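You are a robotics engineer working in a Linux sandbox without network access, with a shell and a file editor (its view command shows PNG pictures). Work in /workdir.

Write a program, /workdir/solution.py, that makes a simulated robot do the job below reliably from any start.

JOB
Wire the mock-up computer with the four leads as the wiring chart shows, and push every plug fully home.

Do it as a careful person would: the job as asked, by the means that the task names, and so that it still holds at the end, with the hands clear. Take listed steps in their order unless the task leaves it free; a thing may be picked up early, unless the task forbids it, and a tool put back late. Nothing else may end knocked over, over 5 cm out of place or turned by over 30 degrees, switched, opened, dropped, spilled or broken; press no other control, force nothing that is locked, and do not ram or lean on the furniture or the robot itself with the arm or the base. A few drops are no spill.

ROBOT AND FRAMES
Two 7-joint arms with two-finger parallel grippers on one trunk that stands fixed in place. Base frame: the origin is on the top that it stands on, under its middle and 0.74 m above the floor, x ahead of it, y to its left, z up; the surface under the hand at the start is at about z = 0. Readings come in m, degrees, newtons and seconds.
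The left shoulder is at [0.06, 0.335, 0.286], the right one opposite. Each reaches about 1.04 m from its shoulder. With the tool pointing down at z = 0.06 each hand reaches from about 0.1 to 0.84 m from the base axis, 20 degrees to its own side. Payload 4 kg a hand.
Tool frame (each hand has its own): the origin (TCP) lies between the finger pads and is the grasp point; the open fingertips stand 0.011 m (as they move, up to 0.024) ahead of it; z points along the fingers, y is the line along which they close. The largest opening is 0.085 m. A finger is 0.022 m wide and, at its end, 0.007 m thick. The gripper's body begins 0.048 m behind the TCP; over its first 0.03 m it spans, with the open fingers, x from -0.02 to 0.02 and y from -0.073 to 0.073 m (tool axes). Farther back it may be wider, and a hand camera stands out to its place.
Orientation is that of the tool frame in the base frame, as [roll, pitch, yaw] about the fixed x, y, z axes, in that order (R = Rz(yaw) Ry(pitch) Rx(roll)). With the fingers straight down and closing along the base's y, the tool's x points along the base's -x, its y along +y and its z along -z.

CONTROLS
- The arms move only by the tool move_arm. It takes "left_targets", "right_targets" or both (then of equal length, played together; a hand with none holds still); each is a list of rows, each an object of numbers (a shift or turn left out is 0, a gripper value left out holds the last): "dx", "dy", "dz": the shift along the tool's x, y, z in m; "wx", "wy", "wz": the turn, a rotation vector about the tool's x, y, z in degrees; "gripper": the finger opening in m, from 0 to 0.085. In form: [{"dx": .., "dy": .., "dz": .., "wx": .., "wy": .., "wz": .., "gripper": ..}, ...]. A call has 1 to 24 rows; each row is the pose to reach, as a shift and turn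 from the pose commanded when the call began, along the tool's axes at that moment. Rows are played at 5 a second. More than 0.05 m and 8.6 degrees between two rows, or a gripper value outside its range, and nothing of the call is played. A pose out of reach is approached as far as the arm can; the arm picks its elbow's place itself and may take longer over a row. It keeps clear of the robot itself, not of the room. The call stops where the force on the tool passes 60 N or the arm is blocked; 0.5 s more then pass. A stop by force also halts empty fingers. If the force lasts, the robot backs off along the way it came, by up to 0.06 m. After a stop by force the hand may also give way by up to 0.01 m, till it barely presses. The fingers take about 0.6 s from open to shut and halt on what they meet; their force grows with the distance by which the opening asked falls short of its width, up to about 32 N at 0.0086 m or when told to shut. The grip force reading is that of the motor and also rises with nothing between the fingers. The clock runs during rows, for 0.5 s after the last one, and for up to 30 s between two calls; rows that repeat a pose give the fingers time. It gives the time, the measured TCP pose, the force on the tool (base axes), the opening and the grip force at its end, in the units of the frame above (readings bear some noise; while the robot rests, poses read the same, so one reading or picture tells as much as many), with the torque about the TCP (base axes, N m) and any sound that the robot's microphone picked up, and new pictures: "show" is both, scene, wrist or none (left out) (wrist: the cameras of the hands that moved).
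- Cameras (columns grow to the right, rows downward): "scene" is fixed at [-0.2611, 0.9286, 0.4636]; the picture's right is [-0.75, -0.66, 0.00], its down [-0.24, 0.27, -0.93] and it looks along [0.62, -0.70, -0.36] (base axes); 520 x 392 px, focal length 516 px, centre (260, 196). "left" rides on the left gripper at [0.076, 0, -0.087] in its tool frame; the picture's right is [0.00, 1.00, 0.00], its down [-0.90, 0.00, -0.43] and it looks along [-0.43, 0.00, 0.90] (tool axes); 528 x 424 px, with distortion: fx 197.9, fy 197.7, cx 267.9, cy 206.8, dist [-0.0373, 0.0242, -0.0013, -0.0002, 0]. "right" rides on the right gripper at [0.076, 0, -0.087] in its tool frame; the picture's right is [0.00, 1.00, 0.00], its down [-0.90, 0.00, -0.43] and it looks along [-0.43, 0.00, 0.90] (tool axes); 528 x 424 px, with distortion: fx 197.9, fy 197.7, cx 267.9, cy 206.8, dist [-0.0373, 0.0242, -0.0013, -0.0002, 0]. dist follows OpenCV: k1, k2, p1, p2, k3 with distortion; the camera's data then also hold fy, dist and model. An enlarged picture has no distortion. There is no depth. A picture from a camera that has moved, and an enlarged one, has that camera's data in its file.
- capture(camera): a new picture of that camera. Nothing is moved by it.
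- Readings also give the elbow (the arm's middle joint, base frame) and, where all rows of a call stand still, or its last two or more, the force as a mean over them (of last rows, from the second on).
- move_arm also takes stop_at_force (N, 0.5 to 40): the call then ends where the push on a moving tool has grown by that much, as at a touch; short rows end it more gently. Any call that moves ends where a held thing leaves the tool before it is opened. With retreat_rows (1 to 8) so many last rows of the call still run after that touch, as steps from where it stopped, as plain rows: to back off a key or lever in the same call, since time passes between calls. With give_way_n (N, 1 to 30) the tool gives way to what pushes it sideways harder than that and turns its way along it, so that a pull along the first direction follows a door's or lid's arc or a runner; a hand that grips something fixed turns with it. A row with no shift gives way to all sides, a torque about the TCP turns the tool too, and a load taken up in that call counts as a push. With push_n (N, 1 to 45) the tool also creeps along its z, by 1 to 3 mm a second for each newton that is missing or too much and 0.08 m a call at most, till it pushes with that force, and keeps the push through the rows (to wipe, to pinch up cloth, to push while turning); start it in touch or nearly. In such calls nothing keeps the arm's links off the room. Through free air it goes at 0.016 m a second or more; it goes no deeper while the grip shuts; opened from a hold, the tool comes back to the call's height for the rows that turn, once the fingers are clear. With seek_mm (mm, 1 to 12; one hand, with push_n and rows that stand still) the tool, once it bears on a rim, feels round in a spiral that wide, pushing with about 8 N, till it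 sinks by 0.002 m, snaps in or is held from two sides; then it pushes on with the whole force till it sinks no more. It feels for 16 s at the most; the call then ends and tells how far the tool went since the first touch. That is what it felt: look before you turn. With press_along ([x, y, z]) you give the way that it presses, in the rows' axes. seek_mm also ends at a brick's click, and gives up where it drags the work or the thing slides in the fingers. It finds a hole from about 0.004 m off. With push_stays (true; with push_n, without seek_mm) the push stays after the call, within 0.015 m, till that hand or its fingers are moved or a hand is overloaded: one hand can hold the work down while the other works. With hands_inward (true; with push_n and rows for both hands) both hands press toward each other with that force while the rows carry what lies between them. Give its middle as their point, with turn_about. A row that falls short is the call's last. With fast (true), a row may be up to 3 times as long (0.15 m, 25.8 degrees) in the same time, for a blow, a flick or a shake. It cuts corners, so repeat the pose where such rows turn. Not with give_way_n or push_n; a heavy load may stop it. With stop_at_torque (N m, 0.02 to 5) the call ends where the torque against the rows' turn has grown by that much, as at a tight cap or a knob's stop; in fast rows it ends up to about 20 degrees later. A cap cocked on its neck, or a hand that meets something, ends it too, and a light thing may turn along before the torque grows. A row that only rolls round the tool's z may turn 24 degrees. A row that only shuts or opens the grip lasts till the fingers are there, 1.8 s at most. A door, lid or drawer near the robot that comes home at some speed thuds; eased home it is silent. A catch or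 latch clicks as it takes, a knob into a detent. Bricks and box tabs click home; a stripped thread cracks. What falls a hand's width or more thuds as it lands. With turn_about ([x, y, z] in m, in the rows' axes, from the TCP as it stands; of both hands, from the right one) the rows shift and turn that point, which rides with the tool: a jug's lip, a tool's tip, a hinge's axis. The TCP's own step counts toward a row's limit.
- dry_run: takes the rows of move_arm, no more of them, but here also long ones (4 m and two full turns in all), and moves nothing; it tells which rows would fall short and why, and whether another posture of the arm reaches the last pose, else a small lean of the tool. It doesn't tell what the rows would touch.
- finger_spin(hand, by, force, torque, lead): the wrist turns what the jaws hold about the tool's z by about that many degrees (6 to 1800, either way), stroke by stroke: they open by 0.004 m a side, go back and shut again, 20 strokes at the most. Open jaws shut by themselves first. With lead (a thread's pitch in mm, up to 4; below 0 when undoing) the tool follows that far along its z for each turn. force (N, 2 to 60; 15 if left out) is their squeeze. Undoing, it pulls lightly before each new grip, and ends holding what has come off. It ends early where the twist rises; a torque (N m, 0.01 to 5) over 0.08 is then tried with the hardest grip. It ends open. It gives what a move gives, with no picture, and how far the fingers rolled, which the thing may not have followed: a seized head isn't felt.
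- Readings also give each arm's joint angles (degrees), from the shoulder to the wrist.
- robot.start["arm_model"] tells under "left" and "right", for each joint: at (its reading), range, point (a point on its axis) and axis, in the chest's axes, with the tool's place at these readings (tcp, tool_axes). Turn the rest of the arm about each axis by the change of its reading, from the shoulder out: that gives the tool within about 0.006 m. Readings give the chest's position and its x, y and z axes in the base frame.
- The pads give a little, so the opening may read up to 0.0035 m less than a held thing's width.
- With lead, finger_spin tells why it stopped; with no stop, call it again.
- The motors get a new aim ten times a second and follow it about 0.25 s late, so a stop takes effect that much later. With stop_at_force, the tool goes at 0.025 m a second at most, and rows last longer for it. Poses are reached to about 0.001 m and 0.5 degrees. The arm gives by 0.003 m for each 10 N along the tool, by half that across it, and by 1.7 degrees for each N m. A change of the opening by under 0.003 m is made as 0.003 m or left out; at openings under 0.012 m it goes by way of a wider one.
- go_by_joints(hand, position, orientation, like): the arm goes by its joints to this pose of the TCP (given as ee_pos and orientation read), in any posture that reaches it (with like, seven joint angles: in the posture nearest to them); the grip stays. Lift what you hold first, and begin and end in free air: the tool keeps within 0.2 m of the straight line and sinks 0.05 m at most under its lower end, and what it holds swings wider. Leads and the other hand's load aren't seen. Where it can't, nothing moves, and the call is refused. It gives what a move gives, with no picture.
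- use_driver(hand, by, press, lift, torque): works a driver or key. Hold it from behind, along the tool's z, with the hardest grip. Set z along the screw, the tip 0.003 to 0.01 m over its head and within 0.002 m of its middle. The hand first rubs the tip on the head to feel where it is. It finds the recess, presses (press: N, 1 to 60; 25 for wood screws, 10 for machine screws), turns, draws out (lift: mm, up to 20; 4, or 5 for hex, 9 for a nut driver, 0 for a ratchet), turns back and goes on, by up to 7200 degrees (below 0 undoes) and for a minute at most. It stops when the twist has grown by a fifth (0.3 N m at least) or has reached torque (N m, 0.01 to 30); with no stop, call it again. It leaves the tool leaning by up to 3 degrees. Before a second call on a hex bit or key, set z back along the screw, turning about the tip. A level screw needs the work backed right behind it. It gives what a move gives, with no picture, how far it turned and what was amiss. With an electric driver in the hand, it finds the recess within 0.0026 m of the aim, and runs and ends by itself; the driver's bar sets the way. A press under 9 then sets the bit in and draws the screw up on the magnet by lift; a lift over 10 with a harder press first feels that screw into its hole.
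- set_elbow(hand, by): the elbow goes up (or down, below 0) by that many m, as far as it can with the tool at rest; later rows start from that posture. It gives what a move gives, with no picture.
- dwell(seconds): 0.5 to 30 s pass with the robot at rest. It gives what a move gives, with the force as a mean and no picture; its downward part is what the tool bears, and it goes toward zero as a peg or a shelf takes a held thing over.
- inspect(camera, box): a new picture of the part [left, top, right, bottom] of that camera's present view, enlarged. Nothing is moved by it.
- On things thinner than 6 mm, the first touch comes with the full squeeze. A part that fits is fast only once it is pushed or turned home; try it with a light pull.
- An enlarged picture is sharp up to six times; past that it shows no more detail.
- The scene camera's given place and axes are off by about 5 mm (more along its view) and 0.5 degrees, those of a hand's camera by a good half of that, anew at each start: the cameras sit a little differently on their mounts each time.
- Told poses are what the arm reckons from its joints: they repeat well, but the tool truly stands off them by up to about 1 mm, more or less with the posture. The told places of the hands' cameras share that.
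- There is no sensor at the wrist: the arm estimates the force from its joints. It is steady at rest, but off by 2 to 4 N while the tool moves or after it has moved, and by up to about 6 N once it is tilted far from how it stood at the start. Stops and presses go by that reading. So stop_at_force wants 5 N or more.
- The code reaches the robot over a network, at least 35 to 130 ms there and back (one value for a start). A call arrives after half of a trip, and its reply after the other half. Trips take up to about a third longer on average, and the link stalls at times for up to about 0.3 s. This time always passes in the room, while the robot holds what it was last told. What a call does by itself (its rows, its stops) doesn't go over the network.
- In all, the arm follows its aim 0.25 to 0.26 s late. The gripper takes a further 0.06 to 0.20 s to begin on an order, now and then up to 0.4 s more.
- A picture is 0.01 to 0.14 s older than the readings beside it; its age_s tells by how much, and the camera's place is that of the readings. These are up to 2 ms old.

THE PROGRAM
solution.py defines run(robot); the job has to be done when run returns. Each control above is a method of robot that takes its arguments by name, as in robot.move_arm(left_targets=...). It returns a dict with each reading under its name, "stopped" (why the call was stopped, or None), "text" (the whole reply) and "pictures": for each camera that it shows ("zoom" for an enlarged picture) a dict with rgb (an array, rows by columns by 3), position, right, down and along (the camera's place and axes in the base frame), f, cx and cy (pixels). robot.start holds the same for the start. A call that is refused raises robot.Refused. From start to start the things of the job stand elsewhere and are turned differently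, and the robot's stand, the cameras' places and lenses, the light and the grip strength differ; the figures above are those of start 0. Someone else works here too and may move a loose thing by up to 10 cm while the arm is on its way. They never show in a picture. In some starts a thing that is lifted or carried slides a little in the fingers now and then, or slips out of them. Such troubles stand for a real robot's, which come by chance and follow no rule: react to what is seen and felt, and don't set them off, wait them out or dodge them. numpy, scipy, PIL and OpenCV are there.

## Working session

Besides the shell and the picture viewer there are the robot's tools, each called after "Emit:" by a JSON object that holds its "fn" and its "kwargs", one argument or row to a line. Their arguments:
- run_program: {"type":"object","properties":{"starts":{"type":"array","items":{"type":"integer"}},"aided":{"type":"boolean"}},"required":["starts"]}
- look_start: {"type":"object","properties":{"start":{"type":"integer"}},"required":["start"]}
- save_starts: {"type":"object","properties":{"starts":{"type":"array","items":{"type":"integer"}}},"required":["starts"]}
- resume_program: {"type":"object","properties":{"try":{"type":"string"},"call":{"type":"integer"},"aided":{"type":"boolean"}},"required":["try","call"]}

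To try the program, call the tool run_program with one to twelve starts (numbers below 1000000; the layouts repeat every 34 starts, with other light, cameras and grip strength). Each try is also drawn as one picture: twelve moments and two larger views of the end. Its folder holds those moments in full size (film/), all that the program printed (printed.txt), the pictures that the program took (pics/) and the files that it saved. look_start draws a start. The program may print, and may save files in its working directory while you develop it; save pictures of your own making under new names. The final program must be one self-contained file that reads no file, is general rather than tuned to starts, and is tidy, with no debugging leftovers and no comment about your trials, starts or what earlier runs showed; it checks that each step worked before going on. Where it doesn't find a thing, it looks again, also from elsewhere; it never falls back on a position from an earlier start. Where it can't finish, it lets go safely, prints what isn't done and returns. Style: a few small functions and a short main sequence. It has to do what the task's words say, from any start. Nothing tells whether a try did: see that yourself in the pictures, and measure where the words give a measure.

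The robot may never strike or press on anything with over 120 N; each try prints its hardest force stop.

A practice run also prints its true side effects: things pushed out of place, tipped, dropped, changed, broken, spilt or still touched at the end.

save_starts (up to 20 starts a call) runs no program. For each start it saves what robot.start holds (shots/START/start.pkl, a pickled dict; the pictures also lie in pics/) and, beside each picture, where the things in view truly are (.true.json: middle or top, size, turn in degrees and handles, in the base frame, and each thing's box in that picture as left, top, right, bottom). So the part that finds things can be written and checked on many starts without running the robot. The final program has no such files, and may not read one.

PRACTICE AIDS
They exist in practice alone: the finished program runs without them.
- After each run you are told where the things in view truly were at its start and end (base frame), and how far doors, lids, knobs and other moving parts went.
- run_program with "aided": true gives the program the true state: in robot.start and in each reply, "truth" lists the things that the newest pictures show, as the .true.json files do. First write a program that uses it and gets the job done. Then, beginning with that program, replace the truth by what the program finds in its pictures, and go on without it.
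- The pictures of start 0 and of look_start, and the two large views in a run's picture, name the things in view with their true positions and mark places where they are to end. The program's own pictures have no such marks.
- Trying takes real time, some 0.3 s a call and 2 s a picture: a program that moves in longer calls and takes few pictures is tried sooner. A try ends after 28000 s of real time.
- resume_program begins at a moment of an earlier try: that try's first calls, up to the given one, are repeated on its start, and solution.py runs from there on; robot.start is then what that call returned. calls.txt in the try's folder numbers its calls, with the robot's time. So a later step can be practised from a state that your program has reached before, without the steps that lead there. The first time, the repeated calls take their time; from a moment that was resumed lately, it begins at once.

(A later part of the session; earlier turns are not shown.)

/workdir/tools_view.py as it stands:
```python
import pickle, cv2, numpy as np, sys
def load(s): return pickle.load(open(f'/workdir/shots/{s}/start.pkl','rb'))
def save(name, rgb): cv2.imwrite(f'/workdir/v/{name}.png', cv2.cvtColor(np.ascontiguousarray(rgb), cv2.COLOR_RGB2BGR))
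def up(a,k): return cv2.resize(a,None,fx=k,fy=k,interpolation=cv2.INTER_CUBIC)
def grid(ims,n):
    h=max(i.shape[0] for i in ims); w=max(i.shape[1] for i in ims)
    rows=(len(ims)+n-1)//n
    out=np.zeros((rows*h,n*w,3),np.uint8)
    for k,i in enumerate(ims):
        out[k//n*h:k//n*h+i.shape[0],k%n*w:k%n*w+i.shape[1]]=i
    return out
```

View /workdir/v/a.png

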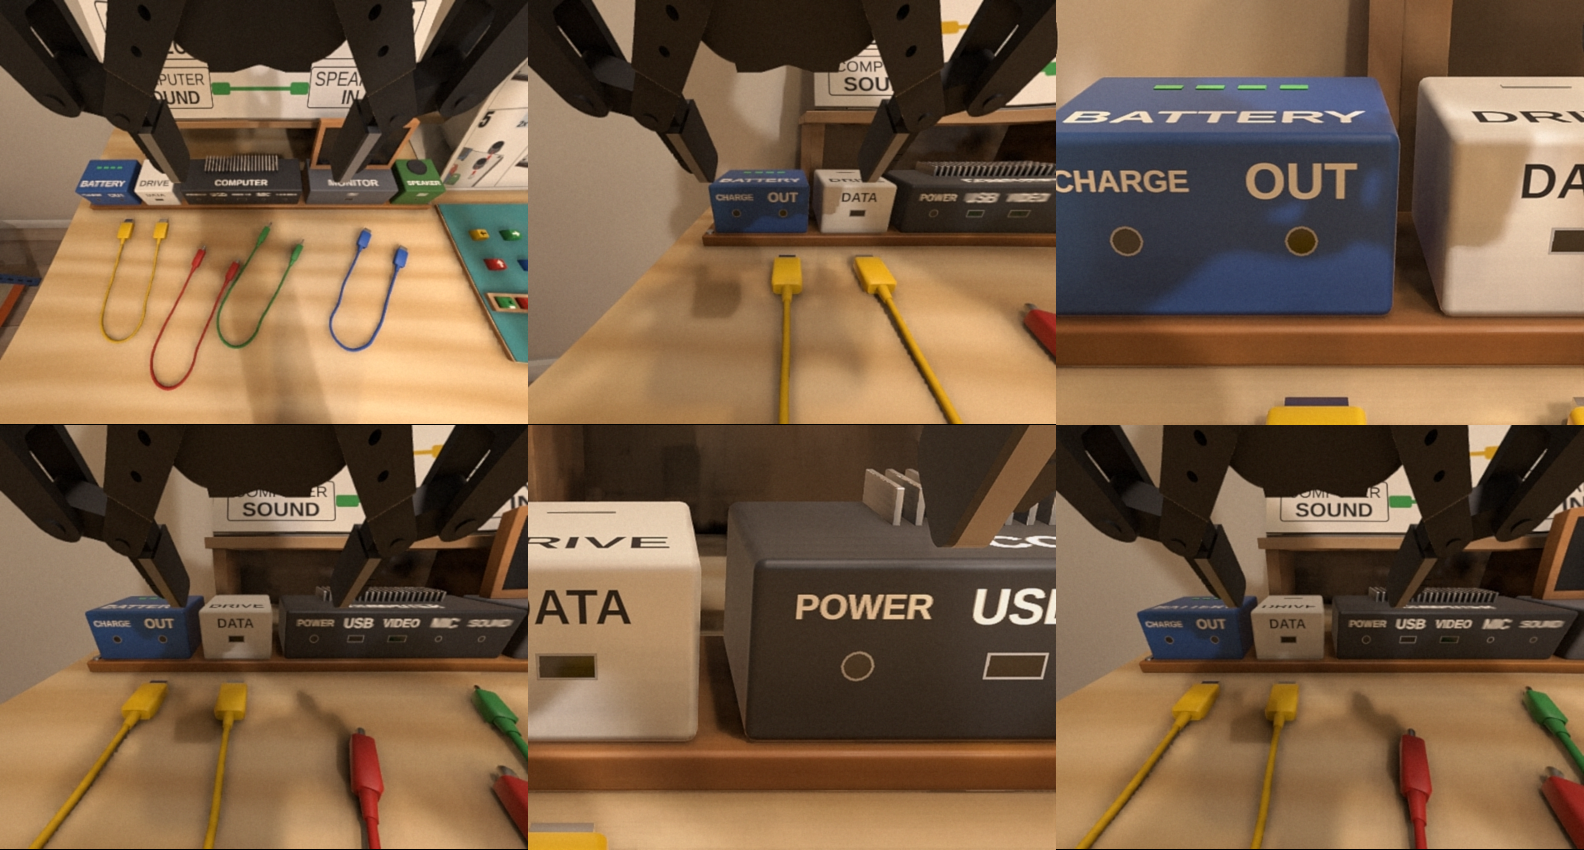

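```bash
cd /workdir; cat > kin.py <<'E'
import numpy as np
from scipy.spatial.transform import Rotation as Rot
from tools_view import load
S=load(0)
def down(yaw=0., lean=0.):
    return Rot.from_euler('z', yaw, degrees=True)*Rot.from_euler('y', 180-lean, degrees=True)
class Kin:
    def __init__(s,start,hand):
        m=start['arm_model'][hand]; c=np.array(start['chest position'])
        s.q0=np.array(m['at']); s.pt=np.array(m['point'])+c; s.ax=np.array(m['axis']); s.ax/=np.linalg.norm(s.ax,axis=1)[:,None]
        s.tcp=np.array(m['tcp'])+c; s.R0=Rot.from_matrix(np.array(m['tool_axes']).T).as_matrix(); s.lim=np.array(m['range'])
    def fk(s,q):
        R=np.eye(3); t=np.zeros(3); P=[];A=[]
        for i in range(7):
            P.append(R@s.pt[i]+t); A.append(R@s.ax[i])
            Ri=Rot.from_rotvec(s.ax[i]*(q[i]-s.q0[i]),degrees=True).as_matrix()
            t=R@(s.pt[i]-Ri@s.pt[i])+t; R=R@Ri
        return R@s.tcp+t,R@s.R0,np.array(P),np.array(A)
    def ik(s,p,R,q,fix=None):
        q=np.array(q,float); R=R.as_matrix()
        for it in range(80):
            x,Q,P,A=s.fk(q)
            e=np.r_[p-x,0.3*Rot.from_matrix(R@Q.T).as_rotvec()]
            if np.linalg.norm(e)<1e-5: break
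            J=np.r_[np.cross(A,x-P).T,0.3*A.T]
            if fix is not None: J[:,fix]=0
            d=J.T@np.linalg.solve(J@J.T+1e-5*np.eye(6),e)
            d*=min(1,0.2/np.abs(d).max())
            q+=np.degrees(d)
        return q,np.linalg.norm(e),P[3]
if __name__=='__main__':
    K=Kin(S,'left')
    np.set_printoptions(precision=0,suppress=True,linewidth=200)
    print(K.fk([8.1, -2.7, 19.7, 120.4, 1.1, 62.2, -168.9])[0]*1000)
    for lean in (0,-12):
      for j3 in (0,25):
        print('lean',lean,'j3',j3)
        for p in [(.41,.64),(.41,.335),(.36,.335),(.41,.1),(.41,-.2),(.25,.335),(.22,.45),(.3,.335),(.25,.6),(.25,.1),(.25,-.2)]:
            a=-np.degrees(np.arctan2(p[1]-.33,p[0]-.06))
            q,e,el=K.ik(np.r_[p,.03],down(0,lean),[a,30,j3,110,0,40,-180-a],fix=2)
            print(p,q,round(e,4),el*1000)
E
python3 kin.py
```

```text
[317. 385. 250.]
lean 0 j3 0
(0.41, 0.64) [ -42.   43.    0.  102.   -0.   36. -138.] 0.0 [269. 524. 595.]
(0.41, 0.335) [  -1.   34.    0.  125.   -0.   21. -179.] 0.0 [297. 340. 633.]
(0.36, 0.335) [  -1.   32.    0.  134.   -0.   15. -179.] 0.0 [281. 340. 644.]
(0.41, 0.1) [  33.   39.    0.  112.   -0.   29. -213.] 0.0 [284. 190. 613.]
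(0.41, -0.2) [  56.   60.    0.   60.    0.   60. -236.] 0.0 [265.  30. 498.]
(0.25, 0.335) [  -2.   29.    0.  154.    0.   -3. -178.] 0.0 [264. 342. 654.]
(0.22, 0.45) [ -37.   29.    0.  152.    0.   -1. -143.] 0.0 [219. 458. 654.]
(0.3, 0.335) [  -2.   29.    0.  144.   -0.    6. -178.] 0.0 [267. 341. 652.]
(0.25, 0.6) [ -55.   33.    0.  128.   -0.   18. -125.] 0.0 [187. 522. 638.]
(0.25, 0.1) [  50.   32.    0.  134.   -0.   14. -230.] 0.0 [205. 164. 644.]
(0.25, -0.2) [  70.   51.    0.   80.    0.   48. -250.] 0.0 [177.  23. 549.]
lean 0 j3 25
(0.41, 0.64) [ -25.   44.   25.  103.  -28.   39. -114.] 0.0 [325. 463. 585.]
(0.41, 0.335) [  17.   36.   25.  125.  -35.   26. -144.] 0.0 [300. 262. 625.]
(0.36, 0.335) [  17.   33.   25.  134.  -43.   20. -135.] 0.0 [283. 266. 637.]
(0.41, 0.1) [  50.   41.   25.  112.  -30.   33. -185.] 0.0 [241. 121. 604.]
(0.41, -0.2) [  67.   61.   25.   61.  -25.   62. -222.] 0.0 [209.  -8. 487.]
(0.25, 0.335) [  16.   30.   25.  154. -100.   12.  -74.] 0.0 [267. 276. 648.]
(0.22, 0.45) [-19.  30.  25. 152. -91.  12. -48.] 0.0 [260. 405. 648.]
(0.3, 0.335) [  17.   31.   25.  145.  -63.   14. -113.] 0.0 [270. 271. 646.]
(0.25, 0.6) [-37.  35.  25. 129. -38.  23. -87.] 0.0 [251. 479. 630.]
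(0.25, 0.1) [  69.   33.   25.  135.  -43.   20. -186.] 0.0 [149. 116. 637.]
(0.25, -0.2) [  84.   53.   25.   81.  -26.   52. -232.] 0.0 [103.  -5. 537.]
lean -12 j3 0
(0.41, 0.64) [ -37.   48.    0.   91.    9.   51. -149.] 0.0 [305. 521. 570.]
(0.41, 0.335) [  -1.   39.    0.  113.    0.   40. -179.] 0.0 [327. 340. 611.]
(0.36, 0.335) [  -1.   36.    0.  122.    0.   34. -179.] 0.0 [309. 340. 625.]
(0.41, 0.1) [  29.   44.    0.  101.   -8.   46. -203.] 0.0 [318. 194. 589.]
(0.41, -0.2) [  52.   66.    0.   47.  -10.   74. -229.] 0.0 [301.  31. 458.]
(0.25, 0.335) [  -1.   31.    0.  142.    1.   18. -179.] 0.0 [279. 341. 645.]
(0.22, 0.45) [ -28.   31.    0.  142.   19.   18. -170.] 0.0 [250. 439. 645.]
(0.3, 0.335) [  -1.   33.    0.  133.    1.   26. -179.] 0.0 [290. 340. 638.]
(0.25, 0.6) [ -47.   37.    0.  121.   17.   32. -148.] 0.0 [228. 517. 623.]
(0.25, 0.1) [  42.   35.    0.  126.  -17.   29. -207.] 0.0 [243. 173. 630.]
(0.25, -0.2) [  64.   55.    0.   74.  -13.   57. -237.] 0.0 [214.  24. 530.]
lean -12 j3 25
(0.41, 0.64) [ -22.   49.   25.   92.  -14.   52. -130.] 0.0 [355. 456. 558.]
(0.41, 0.335) [  16.   41.   25.  113.  -23.   43. -157.] 0.0 [329. 257. 601.]
(0.36, 0.335) [  17.   38.   25.  123.  -24.   37. -154.] 0.0 [311. 259. 616.]
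(0.41, 0.1) [  45.   46.   25.  101.  -30.   51. -183.] 0.0 [278. 120. 578.]
(0.41, -0.2) [  60.   67.   25.   48.  -33.   78. -218.] 0.0 [257.  -5. 448.]
(0.25, 0.335) [  17.   33.   25.  143.  -33.   22. -142.] 0.0 [281. 268. 638.]
(0.22, 0.45) [ -10.   33.   25.  143.  -22.   18. -126.] 0.0 [286. 375. 638.]
(0.3, 0.335) [  17.   35.   25.  134.  -27.   29. -149.] 0.0 [292. 264. 630.]
(0.25, 0.6) [ -29.   38.   25.  122.  -12.   31. -119.] 0.0 [287. 463. 614.]
(0.25, 0.1) [  60.   37.   25.  127.  -40.   36. -183.] 0.0 [191. 113. 622.]
(0.25, -0.2) [  77.   56.   25.   75.  -35.   63. -222.] 0.0 [145. -10. 518.]
```

```bash
cd /workdir; cat > probe_lib.py <<'E'
import numpy as np, pickle
from scipy.spatial.transform import Rotation as Rot

def pose(r, hand):
    return np.array(r[hand+'_ee_pos']), Rot.from_euler('xyz', r[hand+'_orientation'], degrees=True)

def down(yaw=0., lean=0.):
    return Rot.from_euler('z', yaw, degrees=True)*Rot.from_euler('y', 180-lean, degrees=True)

LOG = []
class Arm:
    def __init__(s, robot, hand):
        s.robot, s.hand = robot, hand
        s.p, s.R = pose(robot.start, hand)
    def report(s, r, p, R):
        q, Q = pose(r, s.hand); h = s.hand
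        print(h, p.round(4), 'err', ((q-p)*1000).round(1), (R.inv()*Q).as_rotvec(degrees=True).round(1), r['stopped'], r['time'], 'F', r[h+'_ft_force'], 'w', r[h+'_gripper_width'], r[h+'_grasp_force'], r[h+'_joint angles'])
        s.last = r
        s.p, s.R = p, R
        if r['stopped'] or np.linalg.norm(q-p) > .005: s.p, s.R = q, Q; print(r['text'])
    def joints(s, p, R, like=None):
        kw = dict(like=like) if like else {}
        r = s.robot.go_by_joints(hand=s.hand, position=list(map(float, p)), orientation=R.as_euler('xyz', degrees=True).tolist(), **kw)
        s.report(r, np.array(p), R)
    def go(s, p, R=None, grip=None, show=None, step=.035, hold=1, **kw):
        p = np.array(p, float); R = s.R if R is None else R
        d = s.R.inv().apply(p-s.p); w = (s.R.inv()*R).as_rotvec(degrees=True)
        n = int(max(1, np.ceil(np.linalg.norm(d)/step), np.ceil(np.linalg.norm(w)/7)))
        n = min(n, 24-hold)
        rows = [dict(zip(('dx','dy','dz','wx','wy','wz'), map(float, np.r_[d, w]*(i+1)/n))) for i in range(n)]
        rows += [dict(rows[-1]) for _ in range(hold)]
        if grip is not None:
            for r in rows: r['gripper'] = grip
        if show: kw['show'] = show
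        r = s.robot.move_arm(**{s.hand+'_targets': rows}, **kw)
        s.report(r, p, R)
        if show: s.pic = r['pictures'][s.hand]; LOG.append(('wide', r))
        return r
    def zoom(s, P, w, tag):
        u, v = proj(s.pic, P)
        u = np.clip(u, w, 528-w); v = np.clip(v, w*.8, 424-w*.8)
        z = s.robot.inspect(camera=s.hand, box=[int(u-w), int(v-w*.8), int(u+w), int(v+w*.8)])
        z['ref'] = {k: v for k, v in s.last.items() if k != 'pictures'}
        LOG.append((tag, z))
        return z

def proj(c, P):
    d = np.array(P)-c['position']
    z = d@c['along']
    return np.array([c['cx']+c['f']*(d@c['right'])/z, c['cy']+c['f']*(d@c['down'])/z])
E
cat probe_lib.py > solution.py; cat >> solution.py <<'E'

def run(robot):
    T = robot.start['truth']
    ch = np.array([t['centre'] for t in T if 'chart' in t['name']][0])
    L, Rt = Arm(robot, 'left'), Arm(robot, 'right')
    Rt.go([.33, -.40, .35])
    L.joints([.33, ch[1], .25], down(), like=[0, 10, -30, 110, -160, -60, 0])
    L.go(L.p, show='wrist')
    for k, y in enumerate([.24, .165, .10, .03, -.04, -.135, -.23]):
        L.go([ch[0]-.21, ch[1]+y, .07], down(0, 0), show='wrist')
        z = L.zoom([ch[0]-.16, ch[1]+y, .03], 44, 'fz%d'%k)
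    print(z['text'], {k: (v if k != 'rgb' else v.shape) for k, v in z['pictures']['zoom'].items()})
    L.go(L.p+[0, 0, .03], down())
    for t in T:
        if 'plug' in t['name']:
            P = np.array(t['centre'])
            L.go(P+down(t['yaw']+90).apply([-.05, 0, -.06]), down(t['yaw']+90, -12), show='wrist')
            L.zoom(P, 56, t['name']+' z')
    pickle.dump(LOG, open('log.pkl', 'wb'))
E
```

```text
(no output)
```

Emit:
{"fn": "run_program", "kwargs": {
  "starts": [0],
  "aided": true
}}

```text
start 0: the program ran to its end; ended at 42 s after 34 calls; force stops 0; side effects: none; picture: runs/005_start0/film.png
truly, at the start (base frame, m): yellow video lead middle [0.269, 0.594, 0.003]; yellow video plug middle [0.371, 0.626, 0.006], turned -90.0 degrees; yellow video plug middle [0.371, 0.562, 0.006], turned -90.0 degrees; red power lead middle [0.216, 0.496, 0.003]; red power plug middle [0.322, 0.488, 0.006], turned -110.0 degrees; red power plug middle [0.301, 0.431, 0.006], turned -116.0 degrees; green audio lead middle [0.259, 0.402, 0.003]; green audio plug middle [0.366, 0.378, 0.006], turned -120.0 degrees; green audio plug middle [0.333, 0.323, 0.006], turned -120.0 degrees; blue usb lead middle [0.251, 0.23, 0.003]; blue usb plug middle [0.354, 0.204, 0.005], turned -121.0 degrees; blue usb plug middle [0.321, 0.149, 0.005], turned -121.0 degrees; wiring chart middle [0.598, 0.385, 0.255], turned -90.0 degrees; yellow keycap middle [0.36, 0.01, 0.016], turned -90.0 degrees; red keycap middle [0.31, 0.01, 0.016], turned -90.0 degrees; green key switch middle [0.255, 0.032, 0.019], turned -90.0 degrees
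truly, at the end (base frame, m): yellow video lead middle [0.269, 0.594, 0.003]; yellow video plug middle [0.371, 0.626, 0.006], turned -90.0 degrees; yellow video plug middle [0.371, 0.562, 0.006], turned -90.0 degrees; red power lead middle [0.216, 0.496, 0.003]; red power plug middle [0.322, 0.488, 0.006], turned -110.0 degrees; red power plug middle [0.301, 0.431, 0.006], turned -116.0 degrees; green audio lead middle [0.259, 0.402, 0.003]; green audio plug middle [0.366, 0.378, 0.006], turned -120.0 degrees; green audio plug middle [0.333, 0.323, 0.006], turned -120.0 degrees; blue usb lead middle [0.251, 0.23, 0.003]; blue usb plug middle [0.354, 0.204, 0.005], turned -121.0 degrees; blue usb plug middle [0.321, 0.149, 0.005], turned -121.0 degrees; yellow keycap middle [0.36, 0.01, 0.016], turned -90.0 degrees; red keycap middle [0.31, 0.01, 0.016], turned -90.0 degrees; green key switch middle [0.255, 0.032, 0.019], turned -90.0 degrees; green keycap middle [0.36, -0.04, 0.016], turned -90.0 degrees
.4, 117.5, -137.3, -51.3, -20.9]
left_elbow: [0.3141, 0.444, 0.6011]
right_ee_pos: [0.3304, -0.3997, 0.3491]
right_orientation: [-180.0, 0.0, 180.0]
right_ft_force: [-0.1, -0.1, -0.8]
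right_wrist_torque: [0.11, -0.07, 0.08]
right_gripper_width: 0.0852
right_grasp_force: 0.0
right_joint angles: [64.0, -16.0, 61.6, 104.3, 14.1, 83.6, 175.1]
right_elbow: [0.0191, -0.4331, 0.6919]
left joints allow a turn about the tool's z of: [230.0, -190.0]
chest position: [-0.0, 0.0, 0.2857]
chest axes: [[1.0, 0.0, 0.0], [0.0, 1.0, 0.0], [0.0, 0.0, 1.0]]
stops so far: 1
left [0.3969 0.1782 0.065 ] err [-9.2  5.1  0.4] [-0.1  1.3 -1.5] None 40.4 F [-24.1, 16.7, 7.1] w 0.0852 0.3 [-4.8, 46.7, -46.9, 107.6, -142.6, -58.2, -32.0]
time: 40.4
left_ee_pos: [0.3877, 0.1833, 0.0654]
left_orientation: [179.6, -13.3, 150.5]
left_ft_force: [-24.1, 16.7, 7.1]
left_wrist_torque: [0.12, 0.02, 1.5]
left_gripper_width: 0.0852
left_grasp_force: 0.3
left_joint angles: [-4.8, 46.7, -46.9, 107.6, -142.6, -58.2, -32.0]
left_elbow: [0.362, 0.3629, 0.578]
right_ee_pos: [0.3304, -0.3998, 0.3491]
right_orientation: [-180.0, 0.0, 180.0]
right_ft_force: [-0.3, -0.2, -0.5]
right_wrist_torque: [0.16, -0.08, 0.07]
right_gripper_width: 0.0852
right_grasp_force: 0.1
right_joint angles: [64.0, -16.0, 61.6, 104.3, 14.1, 83.6, 175.1]
right_elbow: [0.0191, -0.4331, 0.6919]
left joints allow a turn about the tool's z of: [240.0, -170.0]
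chest position: [-0.0, 0.0, 0.2857]
chest axes: [[1.0, -0.0001, 0.0001], [0.0001, 1.0, 0.0001], [-0.0001, -0.0001, 1.0]]
stops so far: 1
left [0.3639 0.1232 0.065 ] err [ 9.4 -7.9  2.8] [ 0.2 -2.3  2.6] None 41.6 F [1.0, 1.6, 1.0] w 0.0852 0.1 [3.1, 46.6, -48.1, 106.9, -142.1, -55.5, -36.6]
time: 41.6
left_ee_pos: [0.3733, 0.1153, 0.0678]
left_orientation: [-179.3, -9.7, 146.4]
left_ft_force: [1.0, 1.6, 1.0]
left_wrist_torque: [-0.14, 0.29, 0.08]
left_gripper_width: 0.0852
left_grasp_force: 0.1
left_joint angles: [3.1, 46.6, -48.1, 106.9, -142.1, -55.5, -36.6]
left_elbow: [0.3629, 0.3209, 0.578]
right_ee_pos: [0.3303, -0.3998, 0.3491]
right_orientation: [-180.0, 0.0, 180.0]
right_ft_force: [-0.3, -0.1, -0.5]
right_wrist_torque: [0.11, -0.07, 0.08]
right_gripper_width: 0.0852
right_grasp_force: 0.1
right_joint angles: [64.0, -16.0, 61.6, 104.3, 14.1, 83.6, 175.1]
right_elbow: [0.0191, -0.4331, 0.6919]
left joints allow a turn about the tool's z of: [240.0, -170.0]
chest position: [-0.0, 0.0, 0.2857]
chest axes: [[1.0, 0.0, 0.0], [0.0, 1.0, 0.0], [0.0, 0.0, 1.0]]
stops so far: 1
```

```bash
cd /workdir; grep -E "^(left|right) \[" runs/005_start0/printed.txt; grep -n -i -E "stop|block" runs/005_start0/printed.txt; python3 -c "
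from tools_view import *
L=pickle.load(open('runs/005_start0/log.pkl','rb'))
z=[r['pictures']['zoom']['rgb'][::-1,::-1] for t,r in L if t.startswith('fz')]
save('a',grid(z+[L[4][1]['pictures']['left']['rgb'][::-1,::-1],L[0][1]['pictures']['left']['rgb'][::-1,::-1]],3) if 0 else grid(z+[L[5][1]['pictures']['left']['rgb'][::-1,::-1],L[0][1]['pictures']['left']['rgb'][::-1,::-1]],3))
z=[r['pictures']['zoom']['rgb'][::-1,::-1] for t,r in L if t.endswith(' z')]
save('b',grid(z,3))
"
```

```text
right [ 0.33 -0.4   0.35] err [ 0.4  0.1 -0.6] [-0.1  0.  -0.1] None 4.1 F [0.1, -0.4, 0.0] w 0.0852 0.1 [64.1, -16.0, 61.8, 104.2, 14.1, 83.7, 175.2]
left [0.33  0.385 0.25 ] err [-0.1  0.6 -0.3] [-0.2  0.   0. ] None 15.1 F [1.6, 2.1, -1.0] w 0.0852 0.0 [-83.3, 4.6, -74.5, 116.7, -174.7, -62.1, 6.4]
left [0.33  0.385 0.25 ] err [-0.1  0.6 -0.4] [-0.2  0.   0. ] None 16.1 F [1.5, 2.0, -1.1] w 0.0852 0.0 [-83.3, 4.6, -74.5, 116.7, -174.7, -62.1, 6.4]
left [0.388 0.625 0.07 ] err [ 0.2  0.3 -0.2] [-0.1  0.   0. ] None 18.7 F [0.5, 0.3, 2.6] w 0.0852 0.0 [-70.3, 45.0, -44.4, 104.8, -138.1, -48.0, 4.6]
left [0.388 0.55  0.07 ] err [ 0.2 -0.5  0.5] [-0.3  0.   0. ] None 20.1 F [-0.4, 0.7, -0.8] w 0.0852 0.1 [-63.5, 40.5, -43.8, 113.9, -137.9, -42.6, -6.2]
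left [0.388 0.485 0.07 ] err [-0.4 -0.3 -0.1] [-0.3  0.   0. ] None 21.4 F [-0.3, 2.0, -2.6] w 0.0852 0.2 [-55.5, 37.5, -43.1, 119.9, -137.9, -38.8, -16.2]
left [0.388 0.415 0.07 ] err [-0.3 -0.1  0.5] [-0.3  0.   0. ] None 22.7 F [1.0, 0.7, 0.5] w 0.0852 0.0 [-44.9, 35.0, -42.2, 124.2, -138.2, -35.9, -27.7]
left [0.388 0.345 0.07 ] err [-0.3 -0.1  0. ] [-0.1  0.   0. ] None 23.9 F [-0.1, 1.8, -0.6] w 0.0852 0.1 [-32.7, 33.9, -41.2, 126.1, -138.9, -34.1, -39.2]
left [0.388 0.25  0.07 ] err [ 0.   0.  -0.3] [-0.1  0.  -0.1] None 25.4 F [-0.4, 0.6, -1.1] w 0.0852 0.0 [-16.2, 34.7, -41.2, 124.4, -139.3, -35.2, -54.7]
left [0.388 0.155 0.07 ] err [-0.6  0.1 -0.4] [-0.1  0.   0. ] None 26.8 F [0.3, 1.1, 1.4] w 0.0852 0.0 [-0.1, 37.2, -40.0, 118.2, -141.1, -38.4, -66.1]
left [0.388 0.155 0.1  ] err [-0.6 -0.3 -0.4] [-0.  0.  0.] None 27.9 F [0.4, -0.3, 0.1] w 0.0852 0.2 [-3.0, 34.1, -43.9, 116.6, -145.1, -43.0, -62.6]
left [0.421 0.626 0.066] err [ -2.9 -48.    6.9] [-0.1  0.3  1.4] stopped in row 15 (left hand): the arm was blocked (hand on something outside); the commanded pose is now the measured one 32.0 F [-2.7, 1.5, 3.1] w 0.0852 0.4 [-54.3, 48.3, -40.1, 94.8, -142.1, -63.6, 0.4]
left [0.421 0.562 0.066] err [0.4 5.7 5.8] [-0.8 -0.4 -1.1] None 33.0 F [-1.6, 8.6, 11.5] w 0.0856 0.7 [-52.8, 47.5, -39.4, 96.3, -142.2, -61.8, -3.6]
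left [0.369  0.4709 0.066 ] err [-1.  -7.6 -4.5] [ 1.4 -0.2  0.8] None 34.7 F [-0.4, 1.2, 0.5] w 0.0852 0.0 [-48.1, 42.7, -44.4, 115.5, -137.2, -52.7, -2.9]
left [0.3459 0.4091 0.066 ] err [-0.7 -0.5  0.9] [ 0.2 -0.3  0.2] None 36.0 F [1.3, 0.4, 0.2] w 0.0852 0.1 [-41.0, 38.9, -45.8, 123.2, -136.0, -49.1, -9.8]
left [0.4093 0.353  0.066 ] err [-19.1  13.3   0.8] [ 0.3  3.2 -3.3] None 37.4 F [-28.3, 19.4, 6.0] w 0.0852 0.1 [-29.7, 43.6, -44.8, 113.1, -138.7, -57.5, -13.5]
left [0.3763 0.298  0.066 ] err [ 9.4 -9.4  1.2] [-0.2 -2.4  2. ] None 38.7 F [-9.2, 7.1, 0.9] w 0.0852 0.0 [-22.7, 42.1, -48.4, 117.5, -137.3, -51.3, -20.9]
left [0.3969 0.1782 0.065 ] err [-9.2  5.1  0.4] [-0.1  1.3 -1.5] None 40.4 F [-24.1, 16.7, 7.1] w 0.0852 0.3 [-4.8, 46.7, -46.9, 107.6, -142.6, -58.2, -32.0]
left [0.3639 0.1232 0.065 ] err [ 9.4 -7.9  2.8] [ 0.2 -2.3  2.6] None 41.6 F [1.0, 1.6, 1.0] w 0.0852 0.1 [3.1, 46.6, -48.1, 106.9, -142.1, -55.5, -36.6]
13:left [0.421 0.626 0.066] err [ -2.9 -48.    6.9] [-0.1  0.3  1.4] stopped in row 15 (left hand): the arm was blocked (hand on something outside); the commanded pose is now the measured one 32.0 F [-2.7, 1.5, 3.1] w 0.0852 0.4 [-54.3, 48.3, -40.1, 94.8, -142.1, -63.6, 0.4]
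34:stops so far: 1
35:stopped in row 15 (left hand): the arm was blocked (hand on something outside); the commanded pose is now the measured one
57:stops so far: 1
79:stops so far: 1
102:stops so far: 1
124:stops so far: 1
146:stops so far: 1
168:stops so far: 1
```

View /workdir/v/a.png

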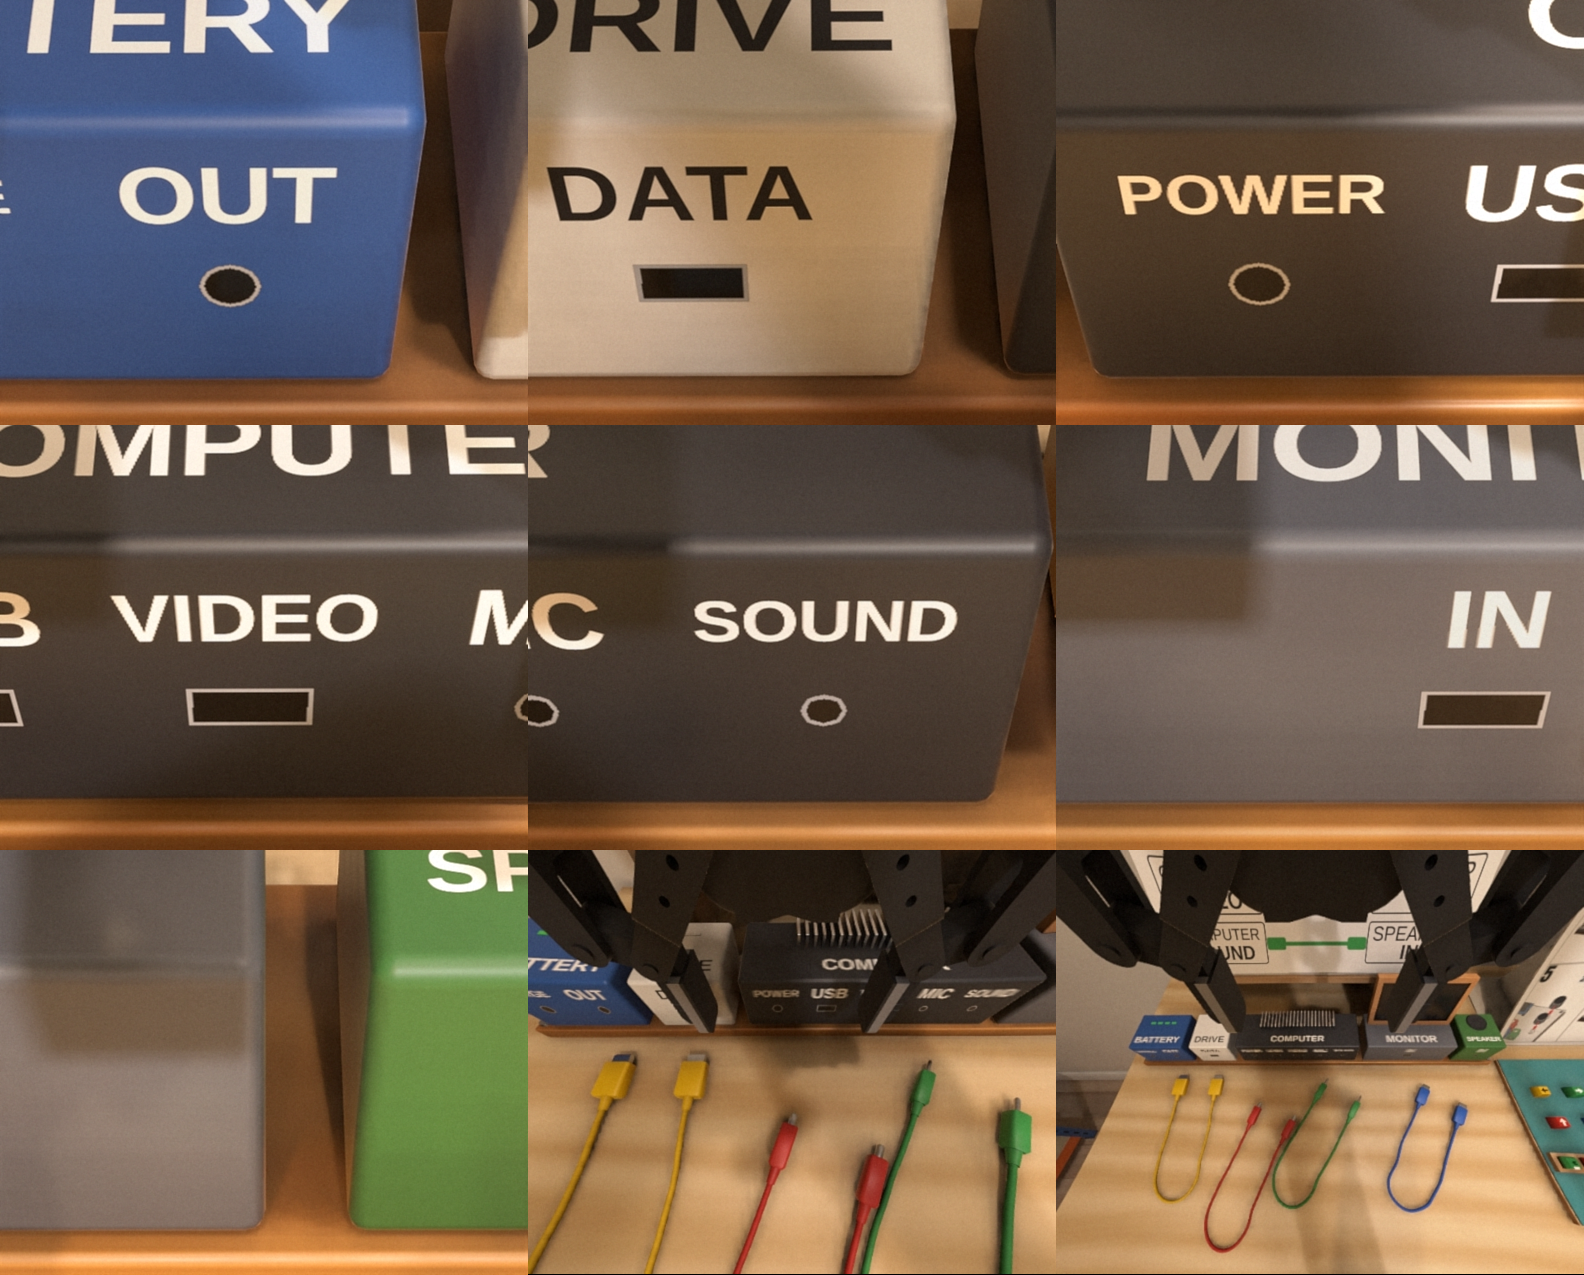

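View /workdir/v/b.png

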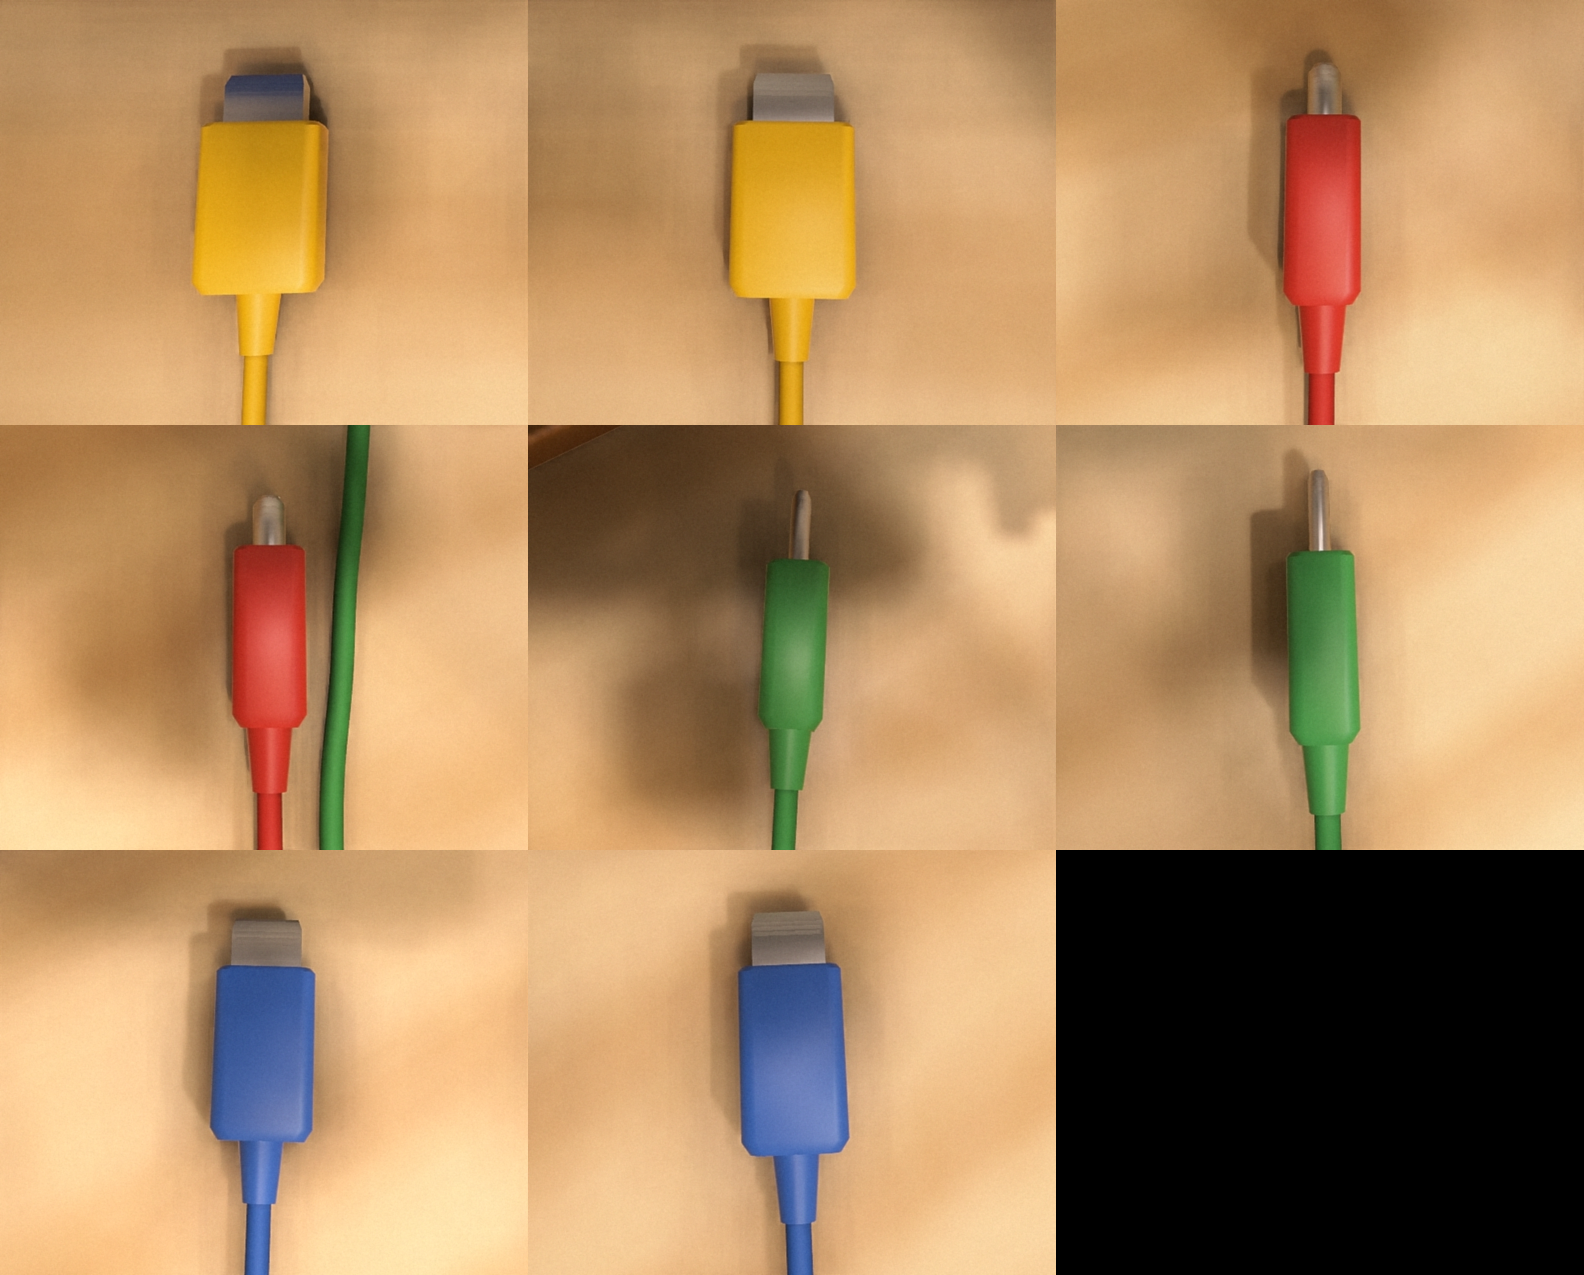

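```bash
cd /workdir; cat > geo.py <<'E'
import numpy as np, cv2
def project(c,P):
    P=np.asarray(P,float); d=P-c['position']
    z=d@c['along']; x=d@c['right']/z; y=d@c['down']/z
    if c.get('dist') is not None:
        k1,k2,p1,p2,k3=c['dist']; r2=x*x+y*y; g=1+r2*(k1+r2*(k2+r2*k3))
        x,y=x*g+2*p1*x*y+p2*(r2+2*x*x), y*g+p1*(r2+2*y*y)+2*p2*x*y
    return np.stack([c['cx']+c['f']*x,c['cy']+c.get('fy',c['f'])*y],-1)
def rectify(c,o,a,b,na,nb,dc=0):
    # pixel (i,j) -> o + j*a + i*b
    j,i=np.meshgrid(np.arange(na),np.arange(nb))
    P=np.asarray(o)+j[...,None]*np.asarray(a)+i[...,None]*np.asarray(b)
    uv=project(c,P).astype(np.float32)
    return cv2.remap(c['rgb'],uv[...,0],uv[...,1],cv2.INTER_CUBIC)
E
python3 -c "
from tools_view import *
from geo import *
L=pickle.load(open('runs/005_start0/log.pkl','rb'))
W=[r['pictures']['left'] for t,r in L if t=='wide'][1:8]
print({k:v for k,v in L[2][1]['pictures']['zoom'].items() if k!='rgb'}); print({k:v for k,v in W[0].items() if k!='rgb'}); print(L[2][1]['text'])
ims=[]
for x in (.425,.43,.435,.44):
    R=[rectify(c,[x,.72,.08],[0,-.0004,0],[0,0,-.0004],1600,220).astype(float) for c in W]
    ims.append(np.median(R,0).astype(np.uint8))
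save('a',np.vstack(ims))
"
```

```text
{'position': array([0.3112, 0.6246, 0.1562]), 'right': array([2.e-04, 1.e+00, 2.e-03]), 'down': array([ 0.9023, -0.001 ,  0.4311]), 'along': array([ 0.4311,  0.0017, -0.9023]), 'f': 1174.1, 'cx': 263.2, 'cy': -208.6, 'age_s': 0.045}
{'position': array([0.3112, 0.6247, 0.1561]), 'right': array([1.0e-04, 1.0e+00, 1.4e-03]), 'down': array([ 9.024e-01, -7.000e-04,  4.310e-01]), 'along': array([ 0.431 ,  0.0012, -0.9024]), 'f': 197.9, 'cx': 267.9, 'cy': 206.8, 'fy': 197.7, 'dist': array([-0.0373,  0.0242, -0.0013, -0.0002,  0.    ]), 'model': 'radial', 'age_s': 0.031}
5.93 times; it has an f, cx and cy of its own
```

View /workdir/v/a.png

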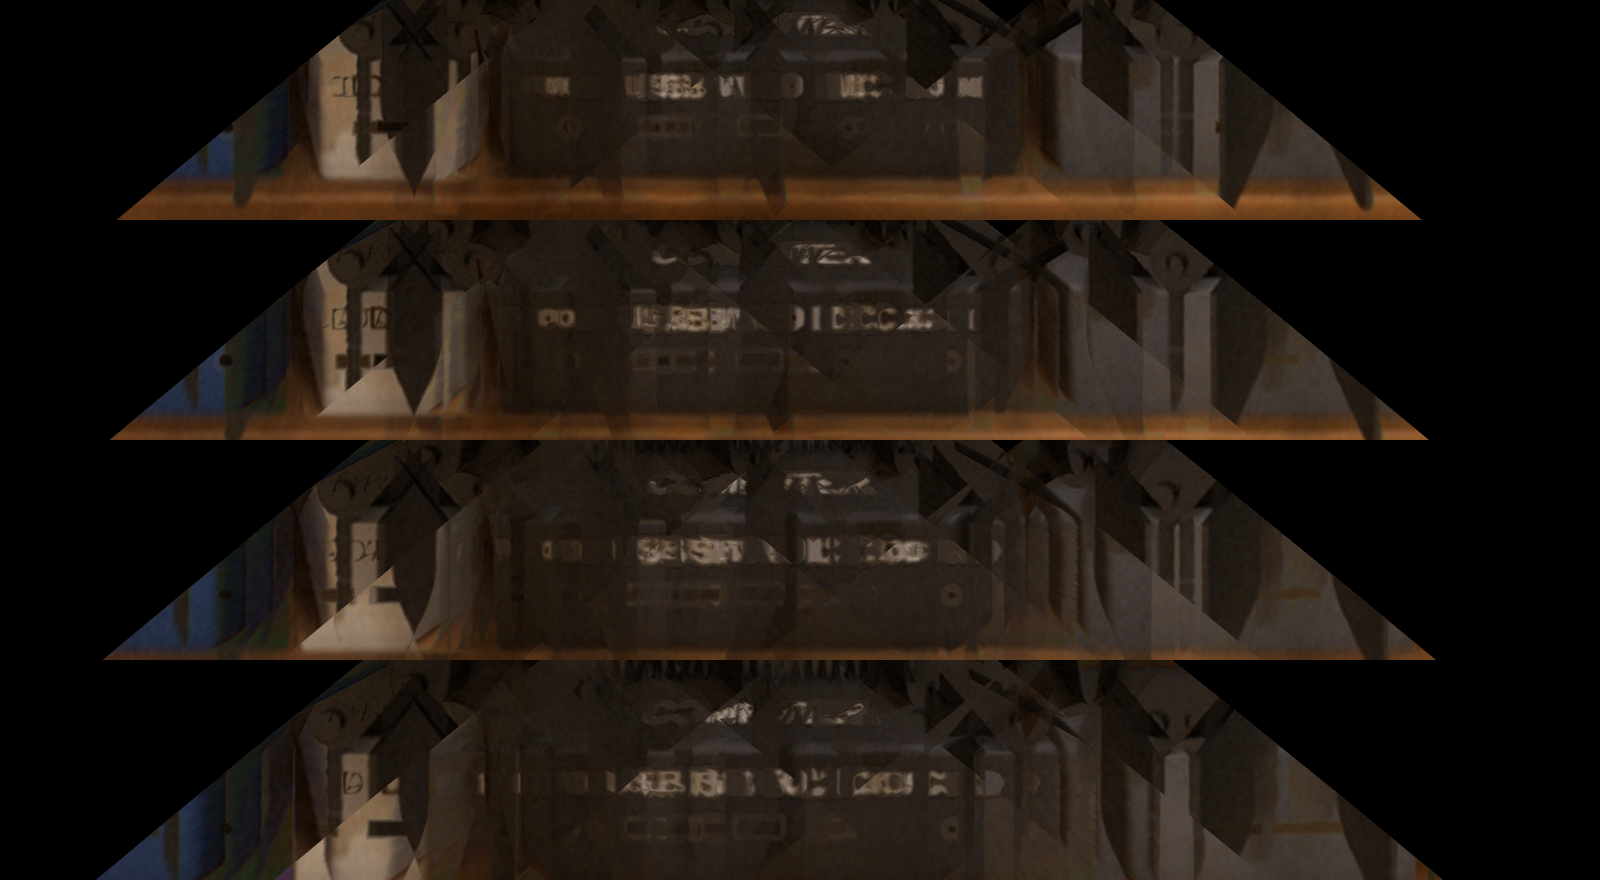

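```bash
cd /workdir; python3 -c "
from tools_view import *
from geo import *
L=pickle.load(open('runs/005_start0/log.pkl','rb'))
W=[r['pictures']['left'] for t,r in L if t=='wide'][1:8]
for x in np.arange(.410,.428,.001):
    R=[rectify(c,[x,.47,.055],[0,-.0004,0],[0,0,-.0004],60,80).astype(float).mean(2) for c in W[2:4]]
    print(round(x,4),np.corrcoef(R[0].ravel(),R[1].ravel())[0,1].round(3))
ims=[]
for c in W:
    im=rectify(c,[.419,.72,.08],[0,-.0004,0],[0,0,-.0004],1600,200)
    for k in range(0,1600,125): cv2.putText(im,'%.2f'%(.72-k*.0004),(k,195),0,.4,(255,255,0)); im[180:,k]=255
    ims.append(im)
save('a',np.vstack([ims[i] for i in (0,2,3,4,5,6)]))
"
```

```text
0.41 0.473
0.411 0.373
0.412 0.507
0.413 0.594
0.414 0.609
0.415 0.658
0.416 0.748
0.417 0.836
0.418 0.873
0.419 0.842
0.42 0.766
0.421 0.692
0.422 0.651
0.423 0.642
0.424 0.656
0.425 0.674
0.426 0.684
0.427 0.681
0.428 0.672
```

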